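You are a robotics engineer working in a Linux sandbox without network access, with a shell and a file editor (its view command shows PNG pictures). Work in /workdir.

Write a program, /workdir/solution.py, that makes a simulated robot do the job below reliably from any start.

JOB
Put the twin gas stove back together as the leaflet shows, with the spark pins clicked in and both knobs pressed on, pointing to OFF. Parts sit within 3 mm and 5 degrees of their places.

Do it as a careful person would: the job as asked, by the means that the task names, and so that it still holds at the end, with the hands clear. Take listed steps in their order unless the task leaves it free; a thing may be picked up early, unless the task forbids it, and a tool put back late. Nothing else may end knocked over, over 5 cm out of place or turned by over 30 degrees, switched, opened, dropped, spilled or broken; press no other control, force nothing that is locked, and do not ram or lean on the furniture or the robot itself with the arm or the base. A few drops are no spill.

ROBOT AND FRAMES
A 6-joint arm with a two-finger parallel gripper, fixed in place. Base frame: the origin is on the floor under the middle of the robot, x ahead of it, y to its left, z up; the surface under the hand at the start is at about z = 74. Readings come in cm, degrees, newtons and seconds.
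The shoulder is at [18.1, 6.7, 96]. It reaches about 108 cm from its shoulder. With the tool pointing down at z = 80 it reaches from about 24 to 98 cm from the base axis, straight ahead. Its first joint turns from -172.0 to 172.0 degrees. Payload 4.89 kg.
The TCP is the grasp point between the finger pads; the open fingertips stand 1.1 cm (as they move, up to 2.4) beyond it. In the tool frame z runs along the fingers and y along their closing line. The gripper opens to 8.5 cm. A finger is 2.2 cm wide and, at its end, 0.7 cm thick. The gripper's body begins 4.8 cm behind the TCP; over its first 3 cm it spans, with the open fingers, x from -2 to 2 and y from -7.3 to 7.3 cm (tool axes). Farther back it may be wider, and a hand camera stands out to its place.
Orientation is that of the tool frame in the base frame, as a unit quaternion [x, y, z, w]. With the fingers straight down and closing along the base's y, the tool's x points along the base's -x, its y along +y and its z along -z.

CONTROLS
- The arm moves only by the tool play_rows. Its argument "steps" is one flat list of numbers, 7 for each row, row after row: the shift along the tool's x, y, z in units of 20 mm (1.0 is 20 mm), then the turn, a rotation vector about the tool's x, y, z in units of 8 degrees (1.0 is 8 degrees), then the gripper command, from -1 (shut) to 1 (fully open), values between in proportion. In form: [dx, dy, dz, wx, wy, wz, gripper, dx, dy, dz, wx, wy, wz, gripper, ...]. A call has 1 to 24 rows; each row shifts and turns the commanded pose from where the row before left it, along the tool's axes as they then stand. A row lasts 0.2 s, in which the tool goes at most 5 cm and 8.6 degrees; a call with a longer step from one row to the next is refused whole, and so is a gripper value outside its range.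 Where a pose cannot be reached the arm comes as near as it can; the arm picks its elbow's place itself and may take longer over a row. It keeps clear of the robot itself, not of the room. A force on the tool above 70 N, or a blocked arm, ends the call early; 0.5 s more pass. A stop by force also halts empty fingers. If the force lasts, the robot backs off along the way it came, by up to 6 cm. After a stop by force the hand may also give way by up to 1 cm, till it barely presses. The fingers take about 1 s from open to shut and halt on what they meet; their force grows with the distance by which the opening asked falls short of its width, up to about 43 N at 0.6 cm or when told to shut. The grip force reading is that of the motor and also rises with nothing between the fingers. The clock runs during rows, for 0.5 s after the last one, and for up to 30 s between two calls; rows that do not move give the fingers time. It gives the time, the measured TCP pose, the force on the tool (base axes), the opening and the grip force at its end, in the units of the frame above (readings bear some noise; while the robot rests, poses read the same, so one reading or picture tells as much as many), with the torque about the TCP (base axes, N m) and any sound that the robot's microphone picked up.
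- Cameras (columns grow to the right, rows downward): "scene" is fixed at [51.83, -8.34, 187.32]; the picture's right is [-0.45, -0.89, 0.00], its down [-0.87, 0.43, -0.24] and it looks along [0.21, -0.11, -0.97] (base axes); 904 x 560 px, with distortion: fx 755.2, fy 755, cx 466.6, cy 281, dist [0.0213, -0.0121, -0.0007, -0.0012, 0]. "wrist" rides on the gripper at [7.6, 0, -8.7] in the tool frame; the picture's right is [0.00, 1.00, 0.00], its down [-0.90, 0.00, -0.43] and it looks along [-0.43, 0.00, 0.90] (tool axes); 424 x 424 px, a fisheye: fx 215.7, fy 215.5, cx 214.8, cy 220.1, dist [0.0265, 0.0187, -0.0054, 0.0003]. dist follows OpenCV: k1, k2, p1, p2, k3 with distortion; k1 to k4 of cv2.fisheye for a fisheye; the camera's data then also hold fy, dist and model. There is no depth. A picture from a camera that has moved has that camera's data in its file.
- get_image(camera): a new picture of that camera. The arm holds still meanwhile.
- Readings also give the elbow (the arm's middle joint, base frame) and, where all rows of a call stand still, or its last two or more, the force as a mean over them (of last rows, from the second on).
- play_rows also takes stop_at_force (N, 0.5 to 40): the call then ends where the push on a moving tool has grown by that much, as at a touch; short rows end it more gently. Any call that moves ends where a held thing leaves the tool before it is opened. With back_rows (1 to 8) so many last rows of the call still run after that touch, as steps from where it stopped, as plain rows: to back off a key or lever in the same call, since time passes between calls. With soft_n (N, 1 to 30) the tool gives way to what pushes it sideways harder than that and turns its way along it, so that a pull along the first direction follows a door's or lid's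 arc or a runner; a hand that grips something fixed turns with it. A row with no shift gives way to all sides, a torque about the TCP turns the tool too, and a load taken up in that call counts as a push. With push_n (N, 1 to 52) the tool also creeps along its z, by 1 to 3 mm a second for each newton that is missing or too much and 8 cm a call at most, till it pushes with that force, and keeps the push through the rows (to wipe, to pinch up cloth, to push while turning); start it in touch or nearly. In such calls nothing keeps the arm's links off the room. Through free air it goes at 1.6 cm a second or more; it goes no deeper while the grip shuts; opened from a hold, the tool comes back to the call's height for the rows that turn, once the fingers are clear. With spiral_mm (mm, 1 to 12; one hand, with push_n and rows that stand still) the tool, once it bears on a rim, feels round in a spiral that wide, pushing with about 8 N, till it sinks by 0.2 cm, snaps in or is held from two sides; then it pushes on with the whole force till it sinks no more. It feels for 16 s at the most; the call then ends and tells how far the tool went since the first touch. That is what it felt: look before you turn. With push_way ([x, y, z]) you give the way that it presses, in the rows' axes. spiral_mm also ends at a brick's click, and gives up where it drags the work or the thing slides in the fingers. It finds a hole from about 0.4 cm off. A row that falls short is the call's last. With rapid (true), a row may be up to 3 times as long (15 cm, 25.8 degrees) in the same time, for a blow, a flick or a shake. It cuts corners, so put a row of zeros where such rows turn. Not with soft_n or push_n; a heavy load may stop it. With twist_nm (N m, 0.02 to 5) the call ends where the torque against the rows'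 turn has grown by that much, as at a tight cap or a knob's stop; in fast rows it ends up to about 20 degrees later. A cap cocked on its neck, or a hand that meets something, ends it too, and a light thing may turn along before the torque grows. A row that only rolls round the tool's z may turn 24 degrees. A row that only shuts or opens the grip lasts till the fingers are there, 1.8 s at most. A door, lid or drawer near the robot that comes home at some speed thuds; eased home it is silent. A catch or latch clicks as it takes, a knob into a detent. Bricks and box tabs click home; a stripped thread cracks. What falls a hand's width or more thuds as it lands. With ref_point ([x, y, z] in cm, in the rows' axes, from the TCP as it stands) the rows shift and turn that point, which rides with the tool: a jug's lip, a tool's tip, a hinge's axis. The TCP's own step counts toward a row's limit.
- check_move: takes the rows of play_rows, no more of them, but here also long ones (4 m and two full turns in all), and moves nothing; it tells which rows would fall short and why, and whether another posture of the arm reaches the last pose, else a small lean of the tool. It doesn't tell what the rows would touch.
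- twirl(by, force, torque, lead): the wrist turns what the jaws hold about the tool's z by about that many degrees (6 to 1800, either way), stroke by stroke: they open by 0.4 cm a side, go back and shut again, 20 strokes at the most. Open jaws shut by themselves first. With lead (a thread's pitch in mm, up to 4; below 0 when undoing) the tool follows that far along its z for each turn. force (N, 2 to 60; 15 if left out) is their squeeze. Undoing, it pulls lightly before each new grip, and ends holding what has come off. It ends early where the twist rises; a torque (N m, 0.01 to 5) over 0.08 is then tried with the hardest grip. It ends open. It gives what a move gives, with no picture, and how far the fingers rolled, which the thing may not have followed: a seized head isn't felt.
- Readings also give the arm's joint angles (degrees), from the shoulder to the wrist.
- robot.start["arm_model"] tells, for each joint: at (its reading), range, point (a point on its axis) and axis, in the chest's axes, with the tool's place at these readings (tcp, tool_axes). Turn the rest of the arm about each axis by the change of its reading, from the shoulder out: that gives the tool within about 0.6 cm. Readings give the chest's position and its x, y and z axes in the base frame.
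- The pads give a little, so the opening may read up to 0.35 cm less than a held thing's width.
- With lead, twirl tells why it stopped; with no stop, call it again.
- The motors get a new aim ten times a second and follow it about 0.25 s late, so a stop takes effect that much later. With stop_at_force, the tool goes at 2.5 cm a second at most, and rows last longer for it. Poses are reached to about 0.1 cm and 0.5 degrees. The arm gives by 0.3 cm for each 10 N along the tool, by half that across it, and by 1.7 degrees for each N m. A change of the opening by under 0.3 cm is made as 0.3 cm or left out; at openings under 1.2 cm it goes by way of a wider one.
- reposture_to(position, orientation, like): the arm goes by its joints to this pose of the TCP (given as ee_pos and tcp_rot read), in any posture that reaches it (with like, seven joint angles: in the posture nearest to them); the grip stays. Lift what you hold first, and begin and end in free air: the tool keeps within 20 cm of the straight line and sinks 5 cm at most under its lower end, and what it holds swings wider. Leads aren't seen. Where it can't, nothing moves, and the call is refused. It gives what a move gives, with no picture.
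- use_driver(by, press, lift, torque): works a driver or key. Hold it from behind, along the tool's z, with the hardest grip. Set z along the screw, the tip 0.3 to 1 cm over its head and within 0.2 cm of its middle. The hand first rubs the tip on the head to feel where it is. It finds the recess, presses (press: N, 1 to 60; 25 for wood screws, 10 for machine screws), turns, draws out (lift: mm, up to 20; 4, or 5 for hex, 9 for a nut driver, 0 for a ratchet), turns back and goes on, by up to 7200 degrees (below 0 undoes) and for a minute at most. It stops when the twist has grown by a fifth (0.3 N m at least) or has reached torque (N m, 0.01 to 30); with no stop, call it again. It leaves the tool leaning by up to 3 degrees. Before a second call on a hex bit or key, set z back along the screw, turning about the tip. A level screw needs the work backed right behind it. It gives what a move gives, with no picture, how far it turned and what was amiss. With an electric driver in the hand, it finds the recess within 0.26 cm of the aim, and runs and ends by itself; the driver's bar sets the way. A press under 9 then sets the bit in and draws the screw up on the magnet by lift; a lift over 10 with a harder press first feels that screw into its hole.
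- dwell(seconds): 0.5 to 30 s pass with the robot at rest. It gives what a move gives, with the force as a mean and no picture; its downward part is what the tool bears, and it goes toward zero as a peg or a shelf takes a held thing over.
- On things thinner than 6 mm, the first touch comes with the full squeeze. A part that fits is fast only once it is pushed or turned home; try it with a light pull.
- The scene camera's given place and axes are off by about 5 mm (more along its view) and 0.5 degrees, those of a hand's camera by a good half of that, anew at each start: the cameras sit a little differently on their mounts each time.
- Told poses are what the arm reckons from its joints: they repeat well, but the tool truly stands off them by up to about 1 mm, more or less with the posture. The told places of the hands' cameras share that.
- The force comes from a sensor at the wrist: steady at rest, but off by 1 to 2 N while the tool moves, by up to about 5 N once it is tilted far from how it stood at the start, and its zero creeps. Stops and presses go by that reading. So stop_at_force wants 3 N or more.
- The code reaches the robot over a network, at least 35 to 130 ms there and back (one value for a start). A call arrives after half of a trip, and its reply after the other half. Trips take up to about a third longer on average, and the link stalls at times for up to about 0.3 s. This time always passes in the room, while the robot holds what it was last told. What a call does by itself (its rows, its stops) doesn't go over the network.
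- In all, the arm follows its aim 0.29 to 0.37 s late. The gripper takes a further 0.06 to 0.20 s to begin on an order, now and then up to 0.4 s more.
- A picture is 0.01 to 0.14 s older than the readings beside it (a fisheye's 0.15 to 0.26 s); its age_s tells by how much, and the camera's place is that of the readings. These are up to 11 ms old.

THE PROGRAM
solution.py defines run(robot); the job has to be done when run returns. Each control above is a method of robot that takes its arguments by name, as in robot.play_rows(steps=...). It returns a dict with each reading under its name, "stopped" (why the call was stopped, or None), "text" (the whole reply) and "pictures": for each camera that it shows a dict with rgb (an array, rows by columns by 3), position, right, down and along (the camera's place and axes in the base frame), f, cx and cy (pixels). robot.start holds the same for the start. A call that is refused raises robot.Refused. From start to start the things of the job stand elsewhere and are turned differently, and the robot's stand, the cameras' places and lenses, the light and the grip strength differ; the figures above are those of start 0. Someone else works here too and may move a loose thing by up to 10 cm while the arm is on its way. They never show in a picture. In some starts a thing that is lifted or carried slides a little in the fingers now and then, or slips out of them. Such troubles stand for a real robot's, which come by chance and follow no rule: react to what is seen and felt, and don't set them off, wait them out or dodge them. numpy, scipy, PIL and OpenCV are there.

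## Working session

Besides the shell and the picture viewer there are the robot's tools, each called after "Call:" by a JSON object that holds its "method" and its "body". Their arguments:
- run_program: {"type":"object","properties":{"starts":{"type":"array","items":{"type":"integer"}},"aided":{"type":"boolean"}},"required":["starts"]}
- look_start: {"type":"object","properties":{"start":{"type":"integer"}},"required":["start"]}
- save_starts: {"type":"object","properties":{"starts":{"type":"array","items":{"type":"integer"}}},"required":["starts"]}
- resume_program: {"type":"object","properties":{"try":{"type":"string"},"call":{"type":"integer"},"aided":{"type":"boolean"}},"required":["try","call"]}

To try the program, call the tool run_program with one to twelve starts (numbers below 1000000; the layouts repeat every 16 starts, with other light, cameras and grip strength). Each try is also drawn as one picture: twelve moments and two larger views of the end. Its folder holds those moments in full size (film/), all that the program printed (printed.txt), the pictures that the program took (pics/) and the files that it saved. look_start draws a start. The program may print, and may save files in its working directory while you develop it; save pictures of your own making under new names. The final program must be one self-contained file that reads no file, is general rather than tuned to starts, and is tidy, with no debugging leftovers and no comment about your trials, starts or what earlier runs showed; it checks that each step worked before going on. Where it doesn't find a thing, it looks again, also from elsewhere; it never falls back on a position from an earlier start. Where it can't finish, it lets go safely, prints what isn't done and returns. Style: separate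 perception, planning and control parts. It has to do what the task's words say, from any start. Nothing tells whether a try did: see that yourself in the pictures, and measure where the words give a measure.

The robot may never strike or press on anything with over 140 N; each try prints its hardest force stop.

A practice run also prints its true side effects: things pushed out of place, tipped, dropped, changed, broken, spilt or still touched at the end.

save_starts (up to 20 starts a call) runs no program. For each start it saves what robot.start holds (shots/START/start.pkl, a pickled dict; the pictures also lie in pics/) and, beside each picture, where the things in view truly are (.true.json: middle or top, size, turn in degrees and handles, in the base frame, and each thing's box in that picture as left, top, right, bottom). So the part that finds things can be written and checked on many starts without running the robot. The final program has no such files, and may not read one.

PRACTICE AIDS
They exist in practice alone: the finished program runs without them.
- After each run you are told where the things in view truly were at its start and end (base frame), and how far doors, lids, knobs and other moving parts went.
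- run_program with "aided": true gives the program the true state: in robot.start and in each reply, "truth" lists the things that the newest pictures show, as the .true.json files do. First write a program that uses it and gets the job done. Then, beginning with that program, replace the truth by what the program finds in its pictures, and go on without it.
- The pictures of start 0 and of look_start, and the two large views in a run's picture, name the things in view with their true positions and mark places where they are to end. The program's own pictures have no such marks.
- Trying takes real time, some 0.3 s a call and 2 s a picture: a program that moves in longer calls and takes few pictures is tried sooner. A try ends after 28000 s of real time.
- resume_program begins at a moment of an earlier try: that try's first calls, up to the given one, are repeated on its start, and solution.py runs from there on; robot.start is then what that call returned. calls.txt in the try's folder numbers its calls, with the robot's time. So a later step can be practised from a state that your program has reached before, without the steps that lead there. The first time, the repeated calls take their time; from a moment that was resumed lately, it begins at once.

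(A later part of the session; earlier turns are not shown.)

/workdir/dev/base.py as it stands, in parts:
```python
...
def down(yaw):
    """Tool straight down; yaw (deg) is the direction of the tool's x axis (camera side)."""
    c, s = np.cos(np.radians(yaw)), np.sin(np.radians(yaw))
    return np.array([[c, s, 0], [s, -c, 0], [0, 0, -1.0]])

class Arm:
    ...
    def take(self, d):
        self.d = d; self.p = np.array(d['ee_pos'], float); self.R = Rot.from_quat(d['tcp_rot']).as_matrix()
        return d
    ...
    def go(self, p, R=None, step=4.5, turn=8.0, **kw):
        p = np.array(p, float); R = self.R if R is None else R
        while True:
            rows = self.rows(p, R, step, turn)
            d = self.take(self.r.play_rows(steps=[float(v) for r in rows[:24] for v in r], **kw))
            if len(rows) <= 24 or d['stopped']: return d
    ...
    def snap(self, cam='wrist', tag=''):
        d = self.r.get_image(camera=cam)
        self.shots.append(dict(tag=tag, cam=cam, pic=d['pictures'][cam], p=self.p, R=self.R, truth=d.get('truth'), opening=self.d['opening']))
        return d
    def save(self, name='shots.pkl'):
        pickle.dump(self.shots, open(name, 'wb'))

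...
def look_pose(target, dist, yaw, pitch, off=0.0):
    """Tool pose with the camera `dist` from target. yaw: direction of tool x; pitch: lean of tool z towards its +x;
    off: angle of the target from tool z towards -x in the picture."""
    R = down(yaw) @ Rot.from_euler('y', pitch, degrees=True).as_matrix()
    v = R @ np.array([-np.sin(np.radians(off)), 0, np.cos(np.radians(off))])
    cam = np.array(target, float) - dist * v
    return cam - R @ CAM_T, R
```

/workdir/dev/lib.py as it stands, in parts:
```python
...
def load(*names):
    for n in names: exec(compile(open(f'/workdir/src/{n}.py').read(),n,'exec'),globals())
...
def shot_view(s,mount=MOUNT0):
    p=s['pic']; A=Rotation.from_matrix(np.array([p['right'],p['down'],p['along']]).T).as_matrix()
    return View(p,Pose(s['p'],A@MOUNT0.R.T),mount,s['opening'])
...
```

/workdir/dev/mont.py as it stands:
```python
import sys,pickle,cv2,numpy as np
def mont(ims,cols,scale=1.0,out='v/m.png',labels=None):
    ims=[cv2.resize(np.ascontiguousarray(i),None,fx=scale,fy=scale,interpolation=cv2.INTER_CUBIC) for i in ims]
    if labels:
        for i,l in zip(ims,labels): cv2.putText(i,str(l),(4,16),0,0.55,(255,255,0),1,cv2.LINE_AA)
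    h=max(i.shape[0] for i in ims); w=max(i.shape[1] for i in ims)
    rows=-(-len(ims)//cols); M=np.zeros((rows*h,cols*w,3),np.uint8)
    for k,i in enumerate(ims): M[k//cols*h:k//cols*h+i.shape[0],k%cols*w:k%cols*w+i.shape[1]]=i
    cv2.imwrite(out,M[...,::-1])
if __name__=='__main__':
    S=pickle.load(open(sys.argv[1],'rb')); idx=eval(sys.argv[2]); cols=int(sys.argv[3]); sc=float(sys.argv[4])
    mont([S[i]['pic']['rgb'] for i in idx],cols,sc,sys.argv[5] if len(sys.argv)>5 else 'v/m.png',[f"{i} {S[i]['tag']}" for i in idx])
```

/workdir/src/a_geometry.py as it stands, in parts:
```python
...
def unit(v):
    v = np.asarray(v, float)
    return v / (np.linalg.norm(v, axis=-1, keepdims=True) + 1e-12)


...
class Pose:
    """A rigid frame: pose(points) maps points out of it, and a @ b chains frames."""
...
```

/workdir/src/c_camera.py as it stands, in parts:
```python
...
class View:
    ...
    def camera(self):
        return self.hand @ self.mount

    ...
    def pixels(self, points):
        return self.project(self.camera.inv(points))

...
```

View /workdir/v/a.png

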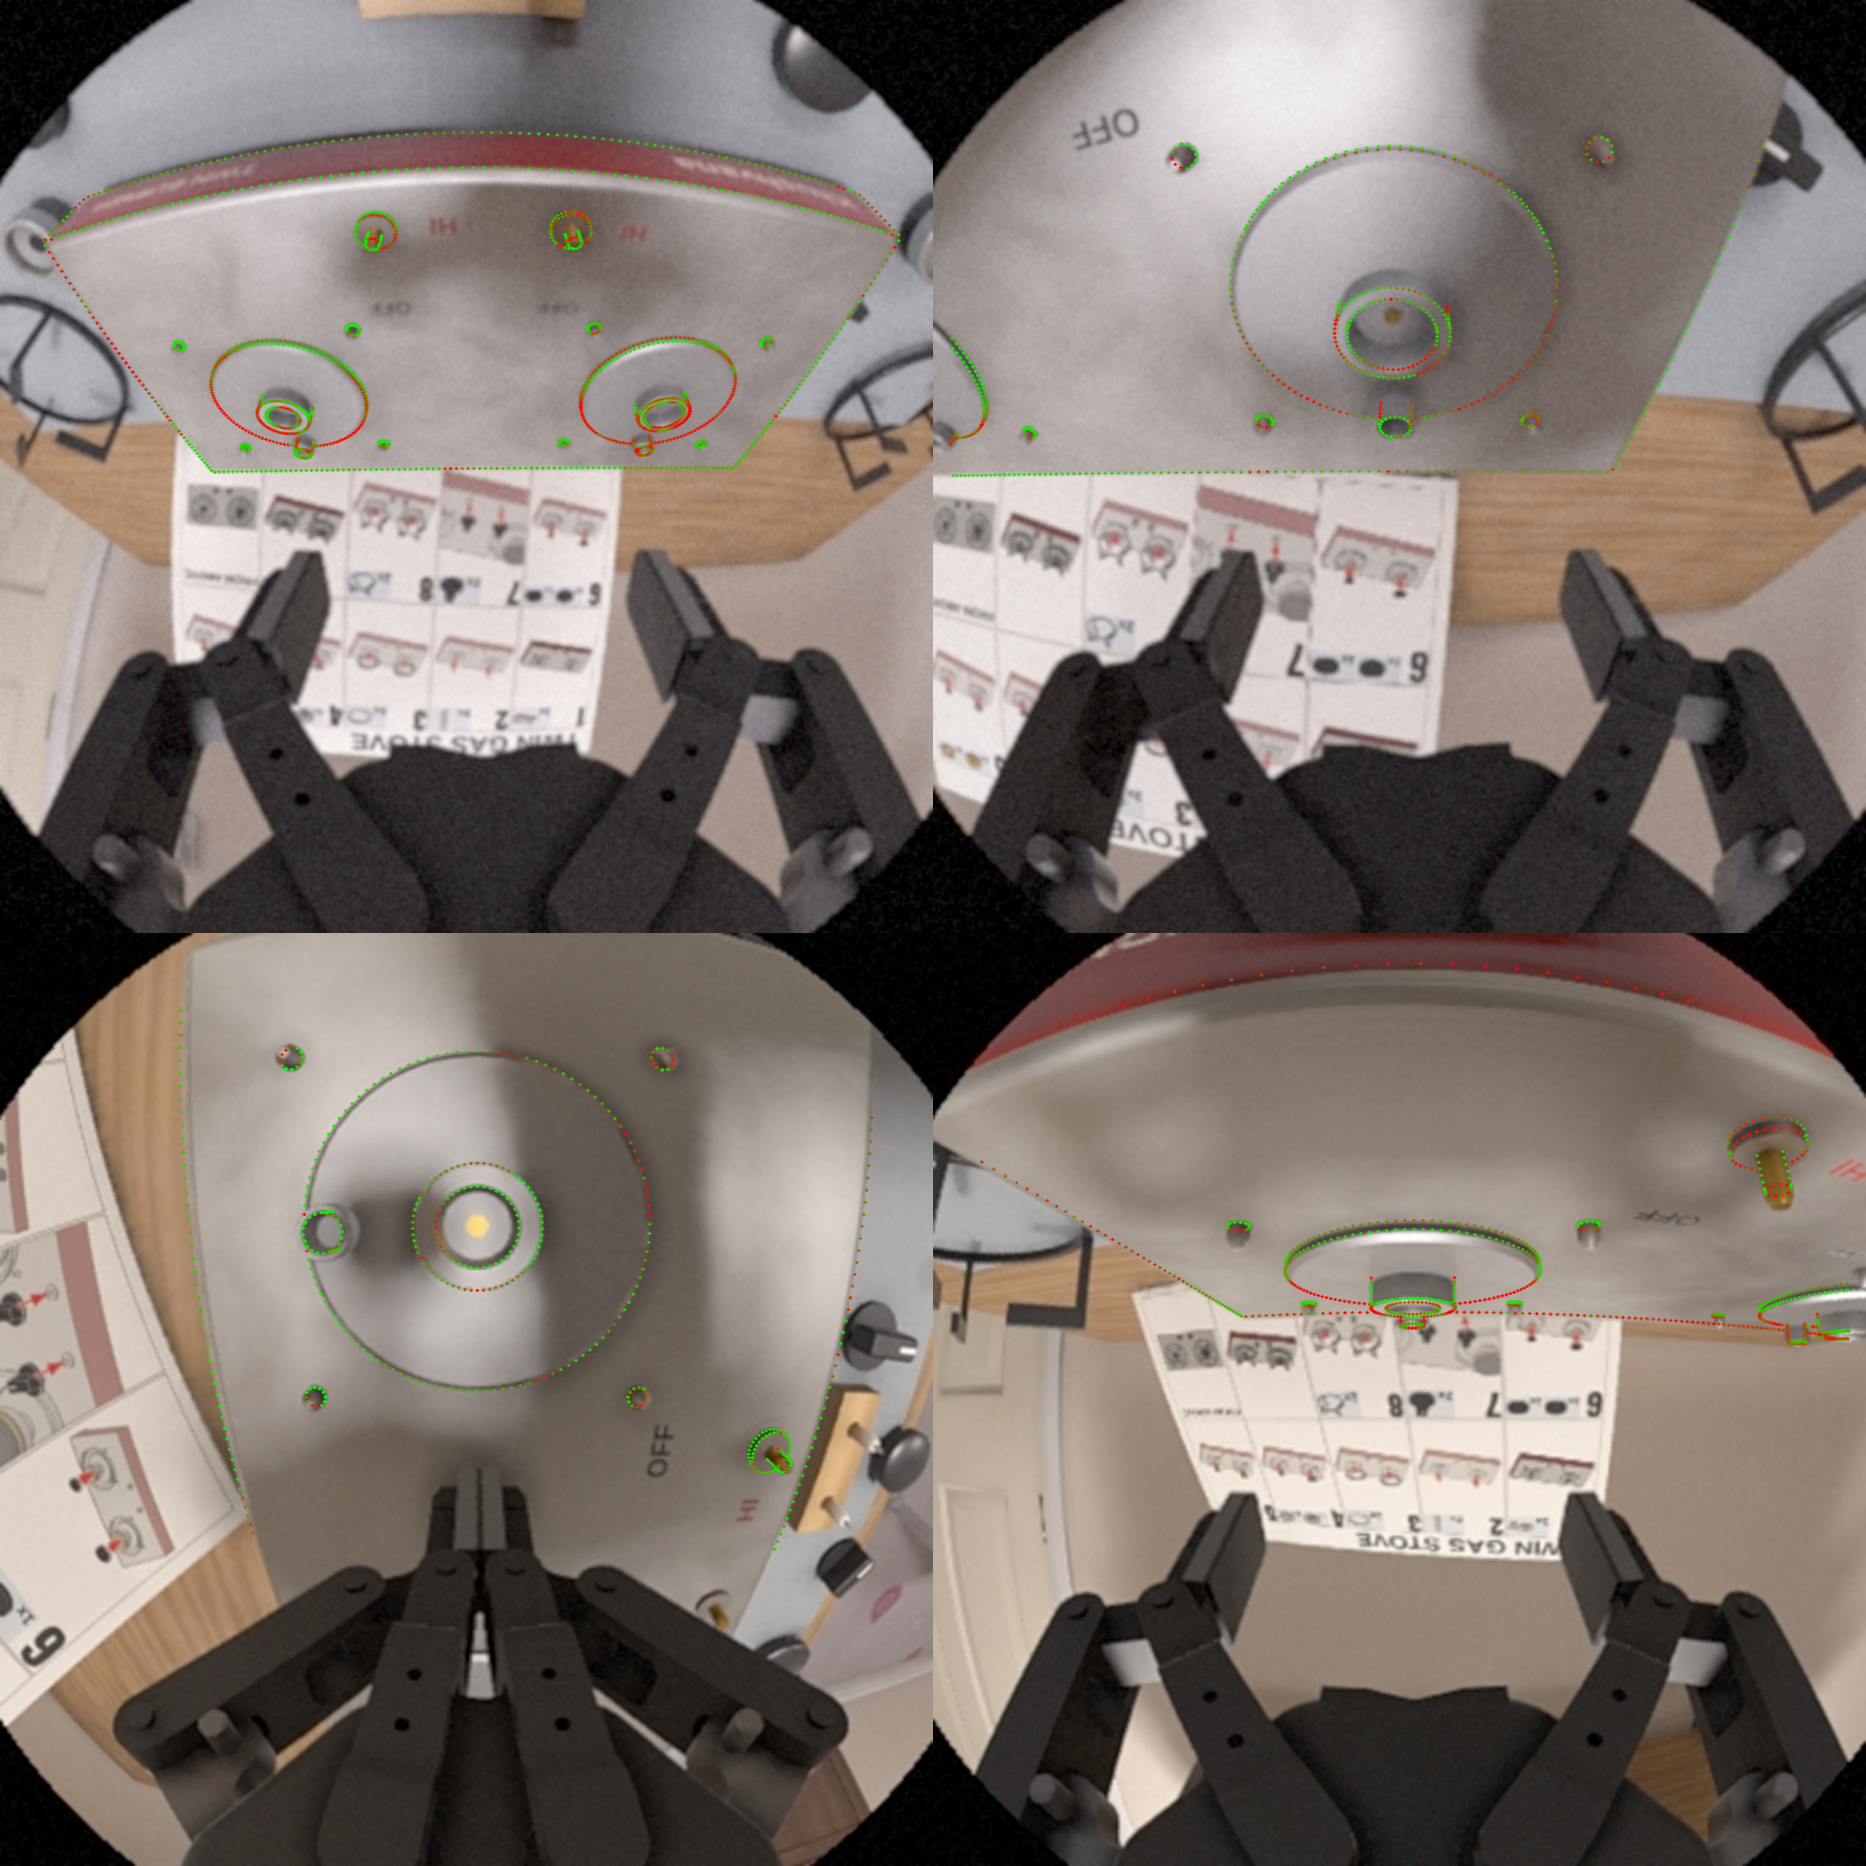

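```bash
cd /workdir; cat >> dev/lib.py <<'EOF'
def rect(view,o,ex,ey,w,px=480,gamma=0.8,step=0.5,norm=True):
    u=(np.arange(px)+.5)/px*w-w/2
    P=np.asarray(o,float)+u[None,:,None]*np.asarray(ex,float)-u[:,None,None]*np.asarray(ey,float)
    im=cv2.remap(view.rgb,view.pixels(P).astype(np.float32),None,cv2.INTER_CUBIC).astype(float)
    if norm: lo,hi=np.percentile(im,[0.5,99.5]); im=np.clip((im-lo)/(hi-lo),0,1)*255
    im=(255*(im/255.)**gamma).astype(np.uint8)
    if step:
        for i in range(-40,41):
            for j in range(-40,41):
                x=px/2-.5+i*step/w*px; y=px/2-.5+j*step/w*px
                if 0<=x<px and 0<=y<px: cv2.circle(im,(int(round(x)),int(round(y))),3 if i==j==0 else 1,(0,255,0),-1)
    return im
def side(view,o,w,**k):
    v=np.asarray(o)-view.camera.p; return rect(view,o,unit(np.cross(v,Z)),Z,w,**k)
EOF
cat > /tmp/t.py <<'EOF'
import sys; sys.path.insert(0,'dev')
from lib import *
g,F=pickle.load(open('dev/stove_fit.pkl','rb'))
A=pickle.load(open('runs/006_start10/shots.pkl','rb')); B=pickle.load(open('runs/004_start0/shots.pkl','rb'))
PA,MA,PB,MB=Pose(*F[0][:2]),Pose(*F[0][2:]),Pose(*F[1][:2]),Pose(*F[1][2:])
VA=[shot_view(s,MA) for s in A]; VB=[shot_view(s,MB) for s in B]
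ex,ey=PB.R[:,0],PB.R[:,1]
ims=[rect(VB[i],PB([3.7,-8,7]),ex,ey,3) for i in (10,11,12)]+[side(VB[24],PB([3.7,-8,6.5]),3)]
ims+=[side(VA[23],PA([s*3.7,-8,6.5]),3) for s in (-1,1)]+[side(VB[23],PB([10.5,2,6.5]),5),side(VB[23],PB([15.3,-2.8,6.5]),3)]
ims+=[rect(VB[i],PB([10.5,5.7,7.25]),ex,ey,3) for i in (7,8,9)]+[rect(VA[9],PA([-10.5,5.7,7.25]),ex,ey,3)]
mont(ims,4,1,'v/a.png')
EOF
python3 /tmp/t.py
```

```text
(no output)
```

View /workdir/v/a.png

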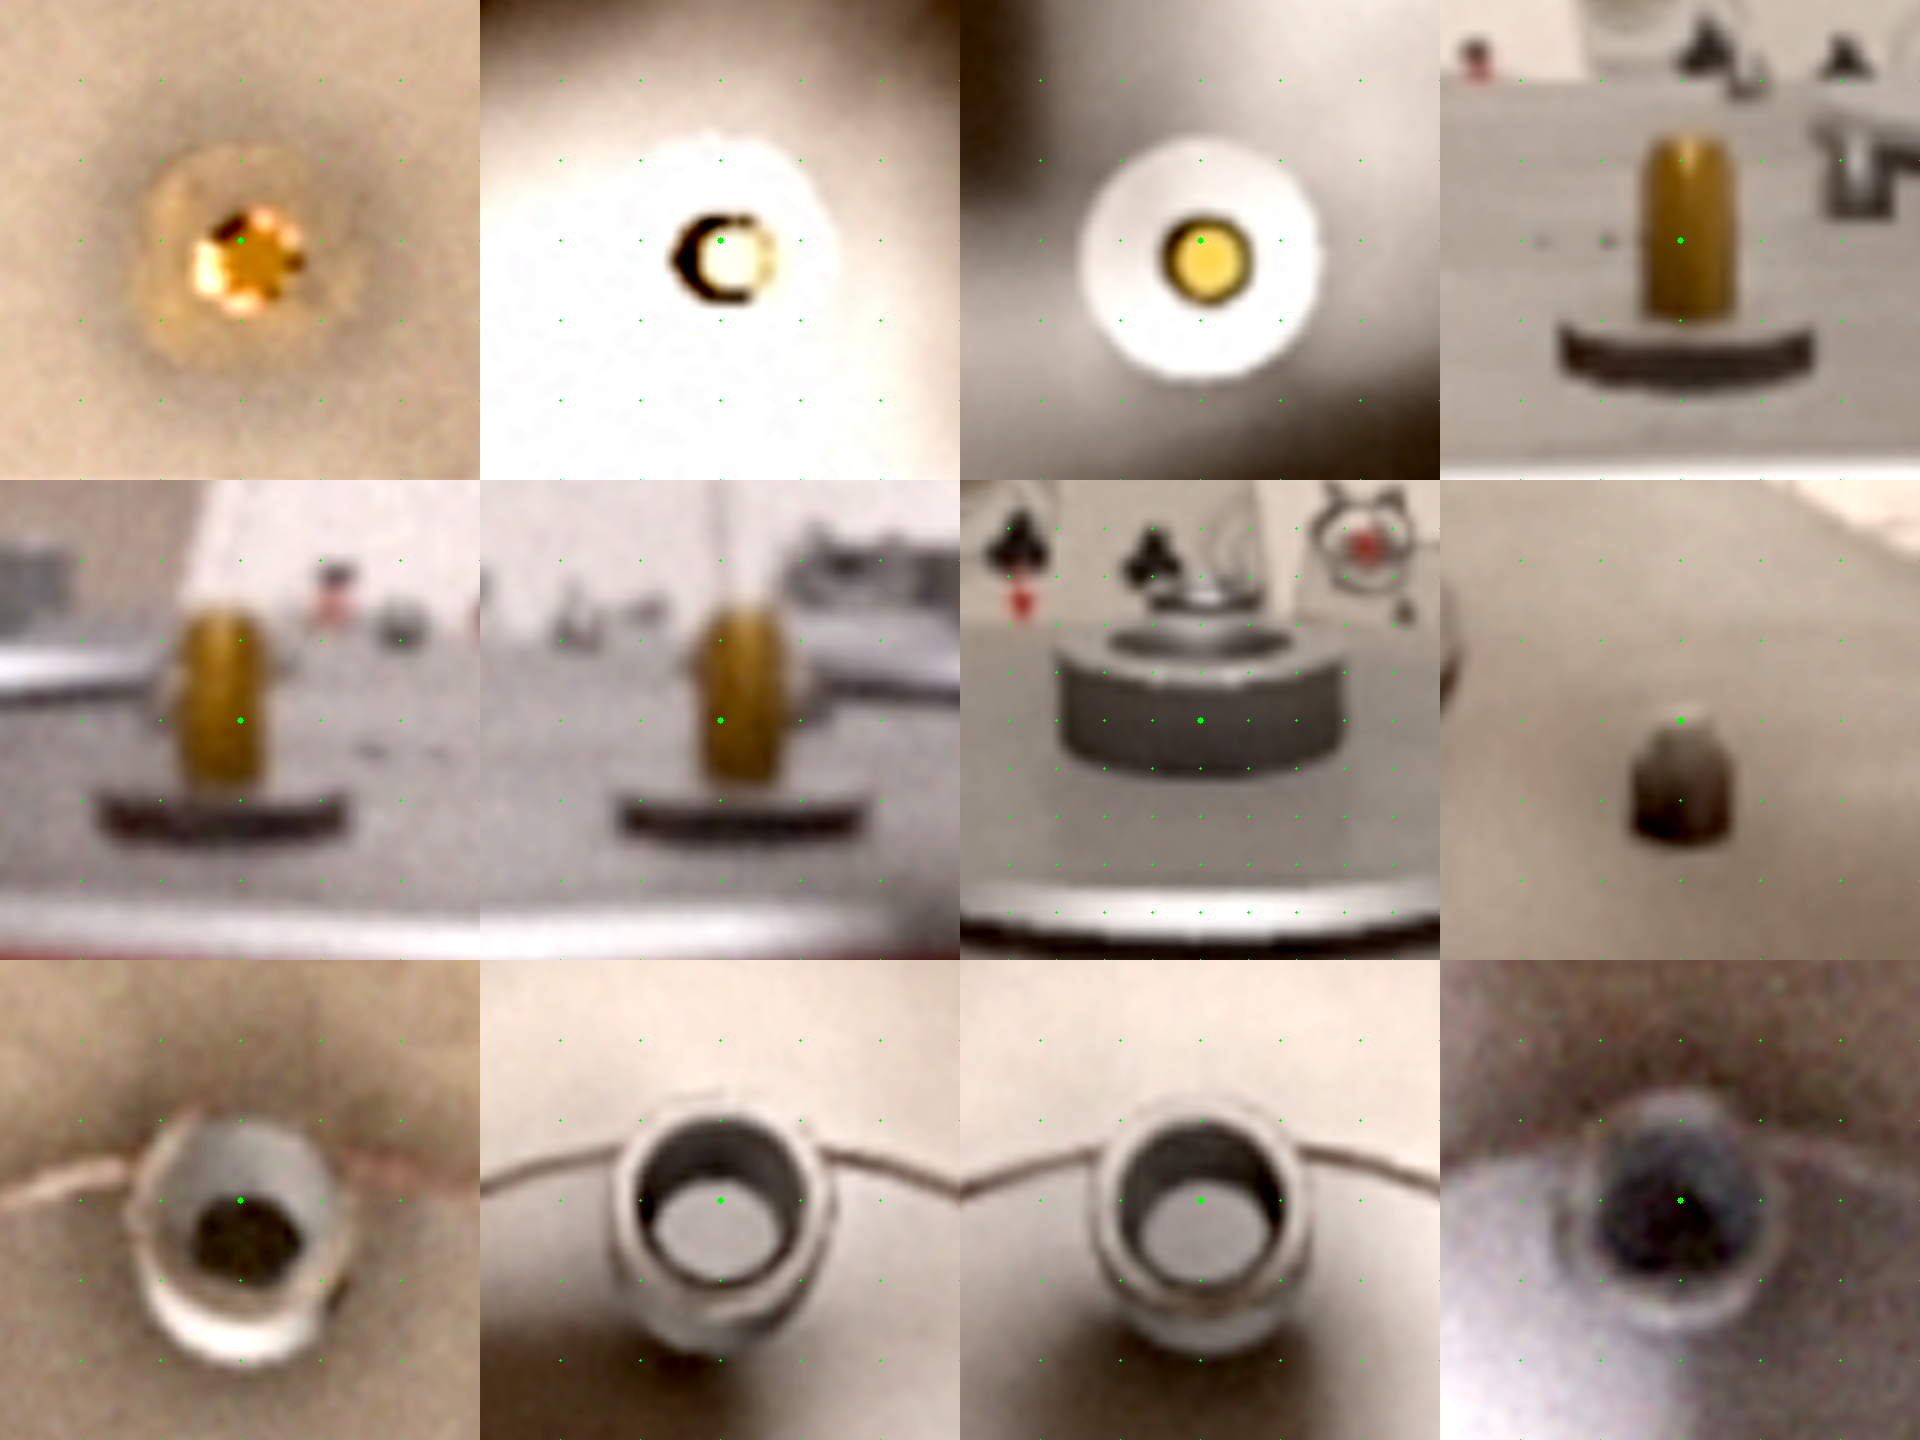

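```bash
cd /workdir; cat > dev/parts0.py <<'EOF'
from lib import *
from fit_stove import fit_geometry
g,F=pickle.load(open('dev/stove_fit.pkl','rb'))
A=pickle.load(open('runs/006_start10/shots.pkl','rb')); B=pickle.load(open('runs/004_start0/shots.pkl','rb')); C=pickle.load(open('runs/003_start0/shots.pkl','rb'))
PA,MA,PB,MB=Pose(*F[0][:2]),Pose(*F[0][2:]),Pose(*F[1][:2]),Pose(*F[1][2:])
VA=[shot_view(s,MA) for s in A]; VB=[shot_view(s,MB) for s in B]; VC=[shot_view(s,MB) for s in C]
EOF
cat > dev/e5.py <<'EOF'
def run(robot):
    a = Arm(robot)
    ex = np.array([-1,-1,0])/2**.5; ey = np.array([1,-1,0])/2**.5
    C = np.array([78.1,-25.8,0])
    a.go(C+[0,0,108]-8*ey, down(135))
    def look(t, dist, yaw, pitch, off, tag, lift=1):
        p, R = look_pose(t, dist, yaw, pitch, off)
        hz = max(p[2], a.p[2], 89)+lift
        a.go([a.p[0],a.p[1],hz]); a.go([p[0],p[1],hz], R); d=a.go(p, R); a.take(robot.dwell(seconds=0.5))
        print(tag, p, a.p-p, d['stopped']); a.snap(tag=tag)
    for name,t in [('pin',[71.9,-16.5,77]),('knob',[72.6,-9,76.2]),('ltop',[80.4,-2.9,75.9]),('lring',[87.2,4,75.9]),('lcup',[92.3,-5.3,76.5]),('stop',[66.3,-13.9,75.9]),('sring',[51,-30.2,75.9]),('scup',[58.7,-41,76.5]),('dish',[44.5,-46.9,75.7])]:
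        d = 15 if name!='dish' else 18
        look(t, d, 135, -5, 0, 'top '+name)
        look(t, d, 135, -35, 5, 'mid '+name)
        look(t, d+(5 if 'cup' in name else 0), 135, -80, 3, 'low '+name)
    a.save()
EOF
cat dev/base.py dev/e5.py > solution.py
```

```text
(no output)
```

Call:
{"method": "run_program", "body": {"starts": [0], "aided": true}}

```text
start 0: the program ran to its end; ended at 149 s after 136 calls; force stops 0; side effects: none; picture: runs/007_start0/film.png
truly, at the start (base frame, cm): drip dish middle [101.5, 10.0, 75.7], turned -141.0 degrees; large burner cup middle [92.3, -5.3, 76.5], turned -135.0 degrees; large flame ring middle [87.2, 4.0, 75.9], turned 149.0 degrees; large burner top middle [80.4, -2.9, 75.9], turned -54.0 degrees; pan support middle [113.2, -9.0, 78.2], turned 97.0 degrees; drip dish middle [44.5, -46.9, 75.7], turned -37.0 degrees; small burner cup middle [58.7, -41.0, 76.5], turned -135.0 degrees; small flame ring middle [51.0, -30.2, 75.9], turned 71.0 degrees; small burner top middle [66.3, -13.9, 75.9], turned 46.0 degrees; pan support middle [59.5, -56.0, 78.2], turned -135.0 degrees; spark pin middle [71.9, -16.5, 77.0], turned -135.0 degrees; stove knob middle [72.6, -9.0, 76.2], turned 100.0 degrees; spark pin middle [68.8, -19.6, 77.0], turned -135.0 degrees; stove knob middle [65.2, -22.5, 76.2], turned 42.0 degrees
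truly, at the end (base frame, cm): drip dish middle [101.5, 10.0, 75.7], turned -141.0 degrees; large burner cup middle [92.3, -5.3, 76.5], turned -135.0 degrees; large flame ring middle [87.2, 4.0, 75.9], turned 149.0 degrees; large burner top middle [80.4, -2.9, 75.9], turned -54.0 degrees; pan support middle [113.2, -9.0, 78.2], turned 97.0 degrees; drip dish middle [44.5, -46.9, 75.7], turned -37.0 degrees; small burner cup middle [58.7, -41.0, 76.5], turned -135.0 degrees; small flame ring middle [51.0, -30.2, 75.9], turned 71.0 degrees; small burner top middle [66.3, -13.9, 75.9], turned 46.0 degrees; pan support middle [59.5, -56.0, 78.2], turned -135.0 degrees; spark pin middle [71.9, -16.5, 77.0], turned -135.0 degrees; stove knob middle [72.6, -9.0, 76.2], turned 100.0 degrees; spark pin middle [68.8, -19.6, 77.0], turned -135.0 degrees; stove knob middle [65.2, -22.5, 76.2], turned 42.0 degrees; gas stove board middle [78.1, -25.8, 75.2], turned -135.0 degrees
top pin [ 76.865 -21.465  83.938] [ 0.035 -0.095 -0.048] None
mid pin [ 73.013 -17.613  85.723] [ 0.007  0.023 -0.053] None
low pin [ 68.364 -12.964  84.802] [-0.004  0.004 -0.022] None
top knob [ 77.565 -13.965  83.138] [ 0.045 -0.025  0.022] None
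mid knob [ 73.713 -10.113  84.923] [0.007 0.053 0.037] None
low knob [69.064 -5.464 84.002] [ 0.036 -0.036 -0.082] None
top ltop [85.365 -7.865 82.838] [-0.085  0.035  0.002] None
mid ltop [81.513 -4.013 84.623] [-0.003 -0.017 -0.043] None
low ltop [76.864  0.636 83.702] [ 0.006 -0.016 -0.032] None
top lring [92.165 -0.965 82.838] [-0.015 -0.015  0.022] None
mid lring [88.313  2.887 84.623] [-0.023 -0.047  0.017] None
low lring [83.664  7.536 83.702] [ 0.016 -0.006 -0.012] None
top lcup [ 97.265 -10.265  83.438] [ 0.035 -0.005  0.052] None
mid lcup [93.413 -6.413 85.223] [ 0.007  0.013 -0.103] None
low lcup [85.255  1.745 84.911] [-0.025 -0.025 -0.041] None
top stop [ 71.265 -18.865  82.838] [ 0.015  0.075 -0.058] None
mid stop [ 67.413 -15.013  84.623] [-0.053 -0.017 -0.033] None
low stop [ 62.764 -10.364  83.702] [ 0.026  0.014 -0.032] None
top sring [ 55.965 -35.165  82.838] [ 0.045 -0.035 -0.038] None
mid sring [ 52.113 -31.313  84.623] [ 0.037  0.003 -0.063] None
low sring [ 47.464 -26.664  83.702] [ 0.426 -0.306  6.088] None
top scup [ 63.665 -45.965  83.438] [ 0.035 -0.005  0.022] None
mid scup [ 59.813 -42.113  85.223] [ 0.057  0.033 -0.003] None
low scup [ 51.655 -33.955  84.911] [-0.065  0.065  0.019] None
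top dish [ 49.28  -51.68   85.627] [-0.06   0.03   0.063] None
mid dish [ 44.249 -46.649  86.721] [-0.029 -0.031  0.009] None
low dish [ 38.859 -41.259  83.867] [ 0.571 -0.581  6.143] None
```

```bash
cd /workdir; cat >> dev/parts0.py <<'EOF'
D=pickle.load(open('runs/007_start0/shots.pkl','rb')); VD=[shot_view(s,MB) for s in D]
T0=dict(pin=[71.9,-16.5],knob=[72.6,-9],ltop=[80.4,-2.9],lring=[87.2,4],lcup=[92.3,-5.3],stop=[66.3,-13.9],sring=[51,-30.2],scup=[58.7,-41],dish=[44.5,-46.9])
EOF
cat > /tmp/t.py <<'EOF'
import sys; sys.path.insert(0,'dev')
from parts0 import *
ex,ey=PB.R[:,0],PB.R[:,1]
H=dict(pin=3.2,knob=2.2,ltop=1.2,lring=1.7,lcup=2.9,stop=1.2,sring=1.7,scup=2.9,dish=1.3)
ims=[side(VD[3*i+2],[*T0[n],76.1],7 if n!='dish' else 14,px=630,gamma=0.6) for i,n in enumerate(T0)]
mont([i[130:470] for i in ims],3,1,'v/a.png',list(T0))
ims=[rect(VD[3*i],[*T0[n],75.1+H[n]],ex,ey,7 if n!='dish' else 14,px=490,gamma=0.6) for i,n in enumerate(T0)]
mont(ims,3,1,'v/b.png',list(T0))
EOF
python3 /tmp/t.py
```

```text
(no output)
```

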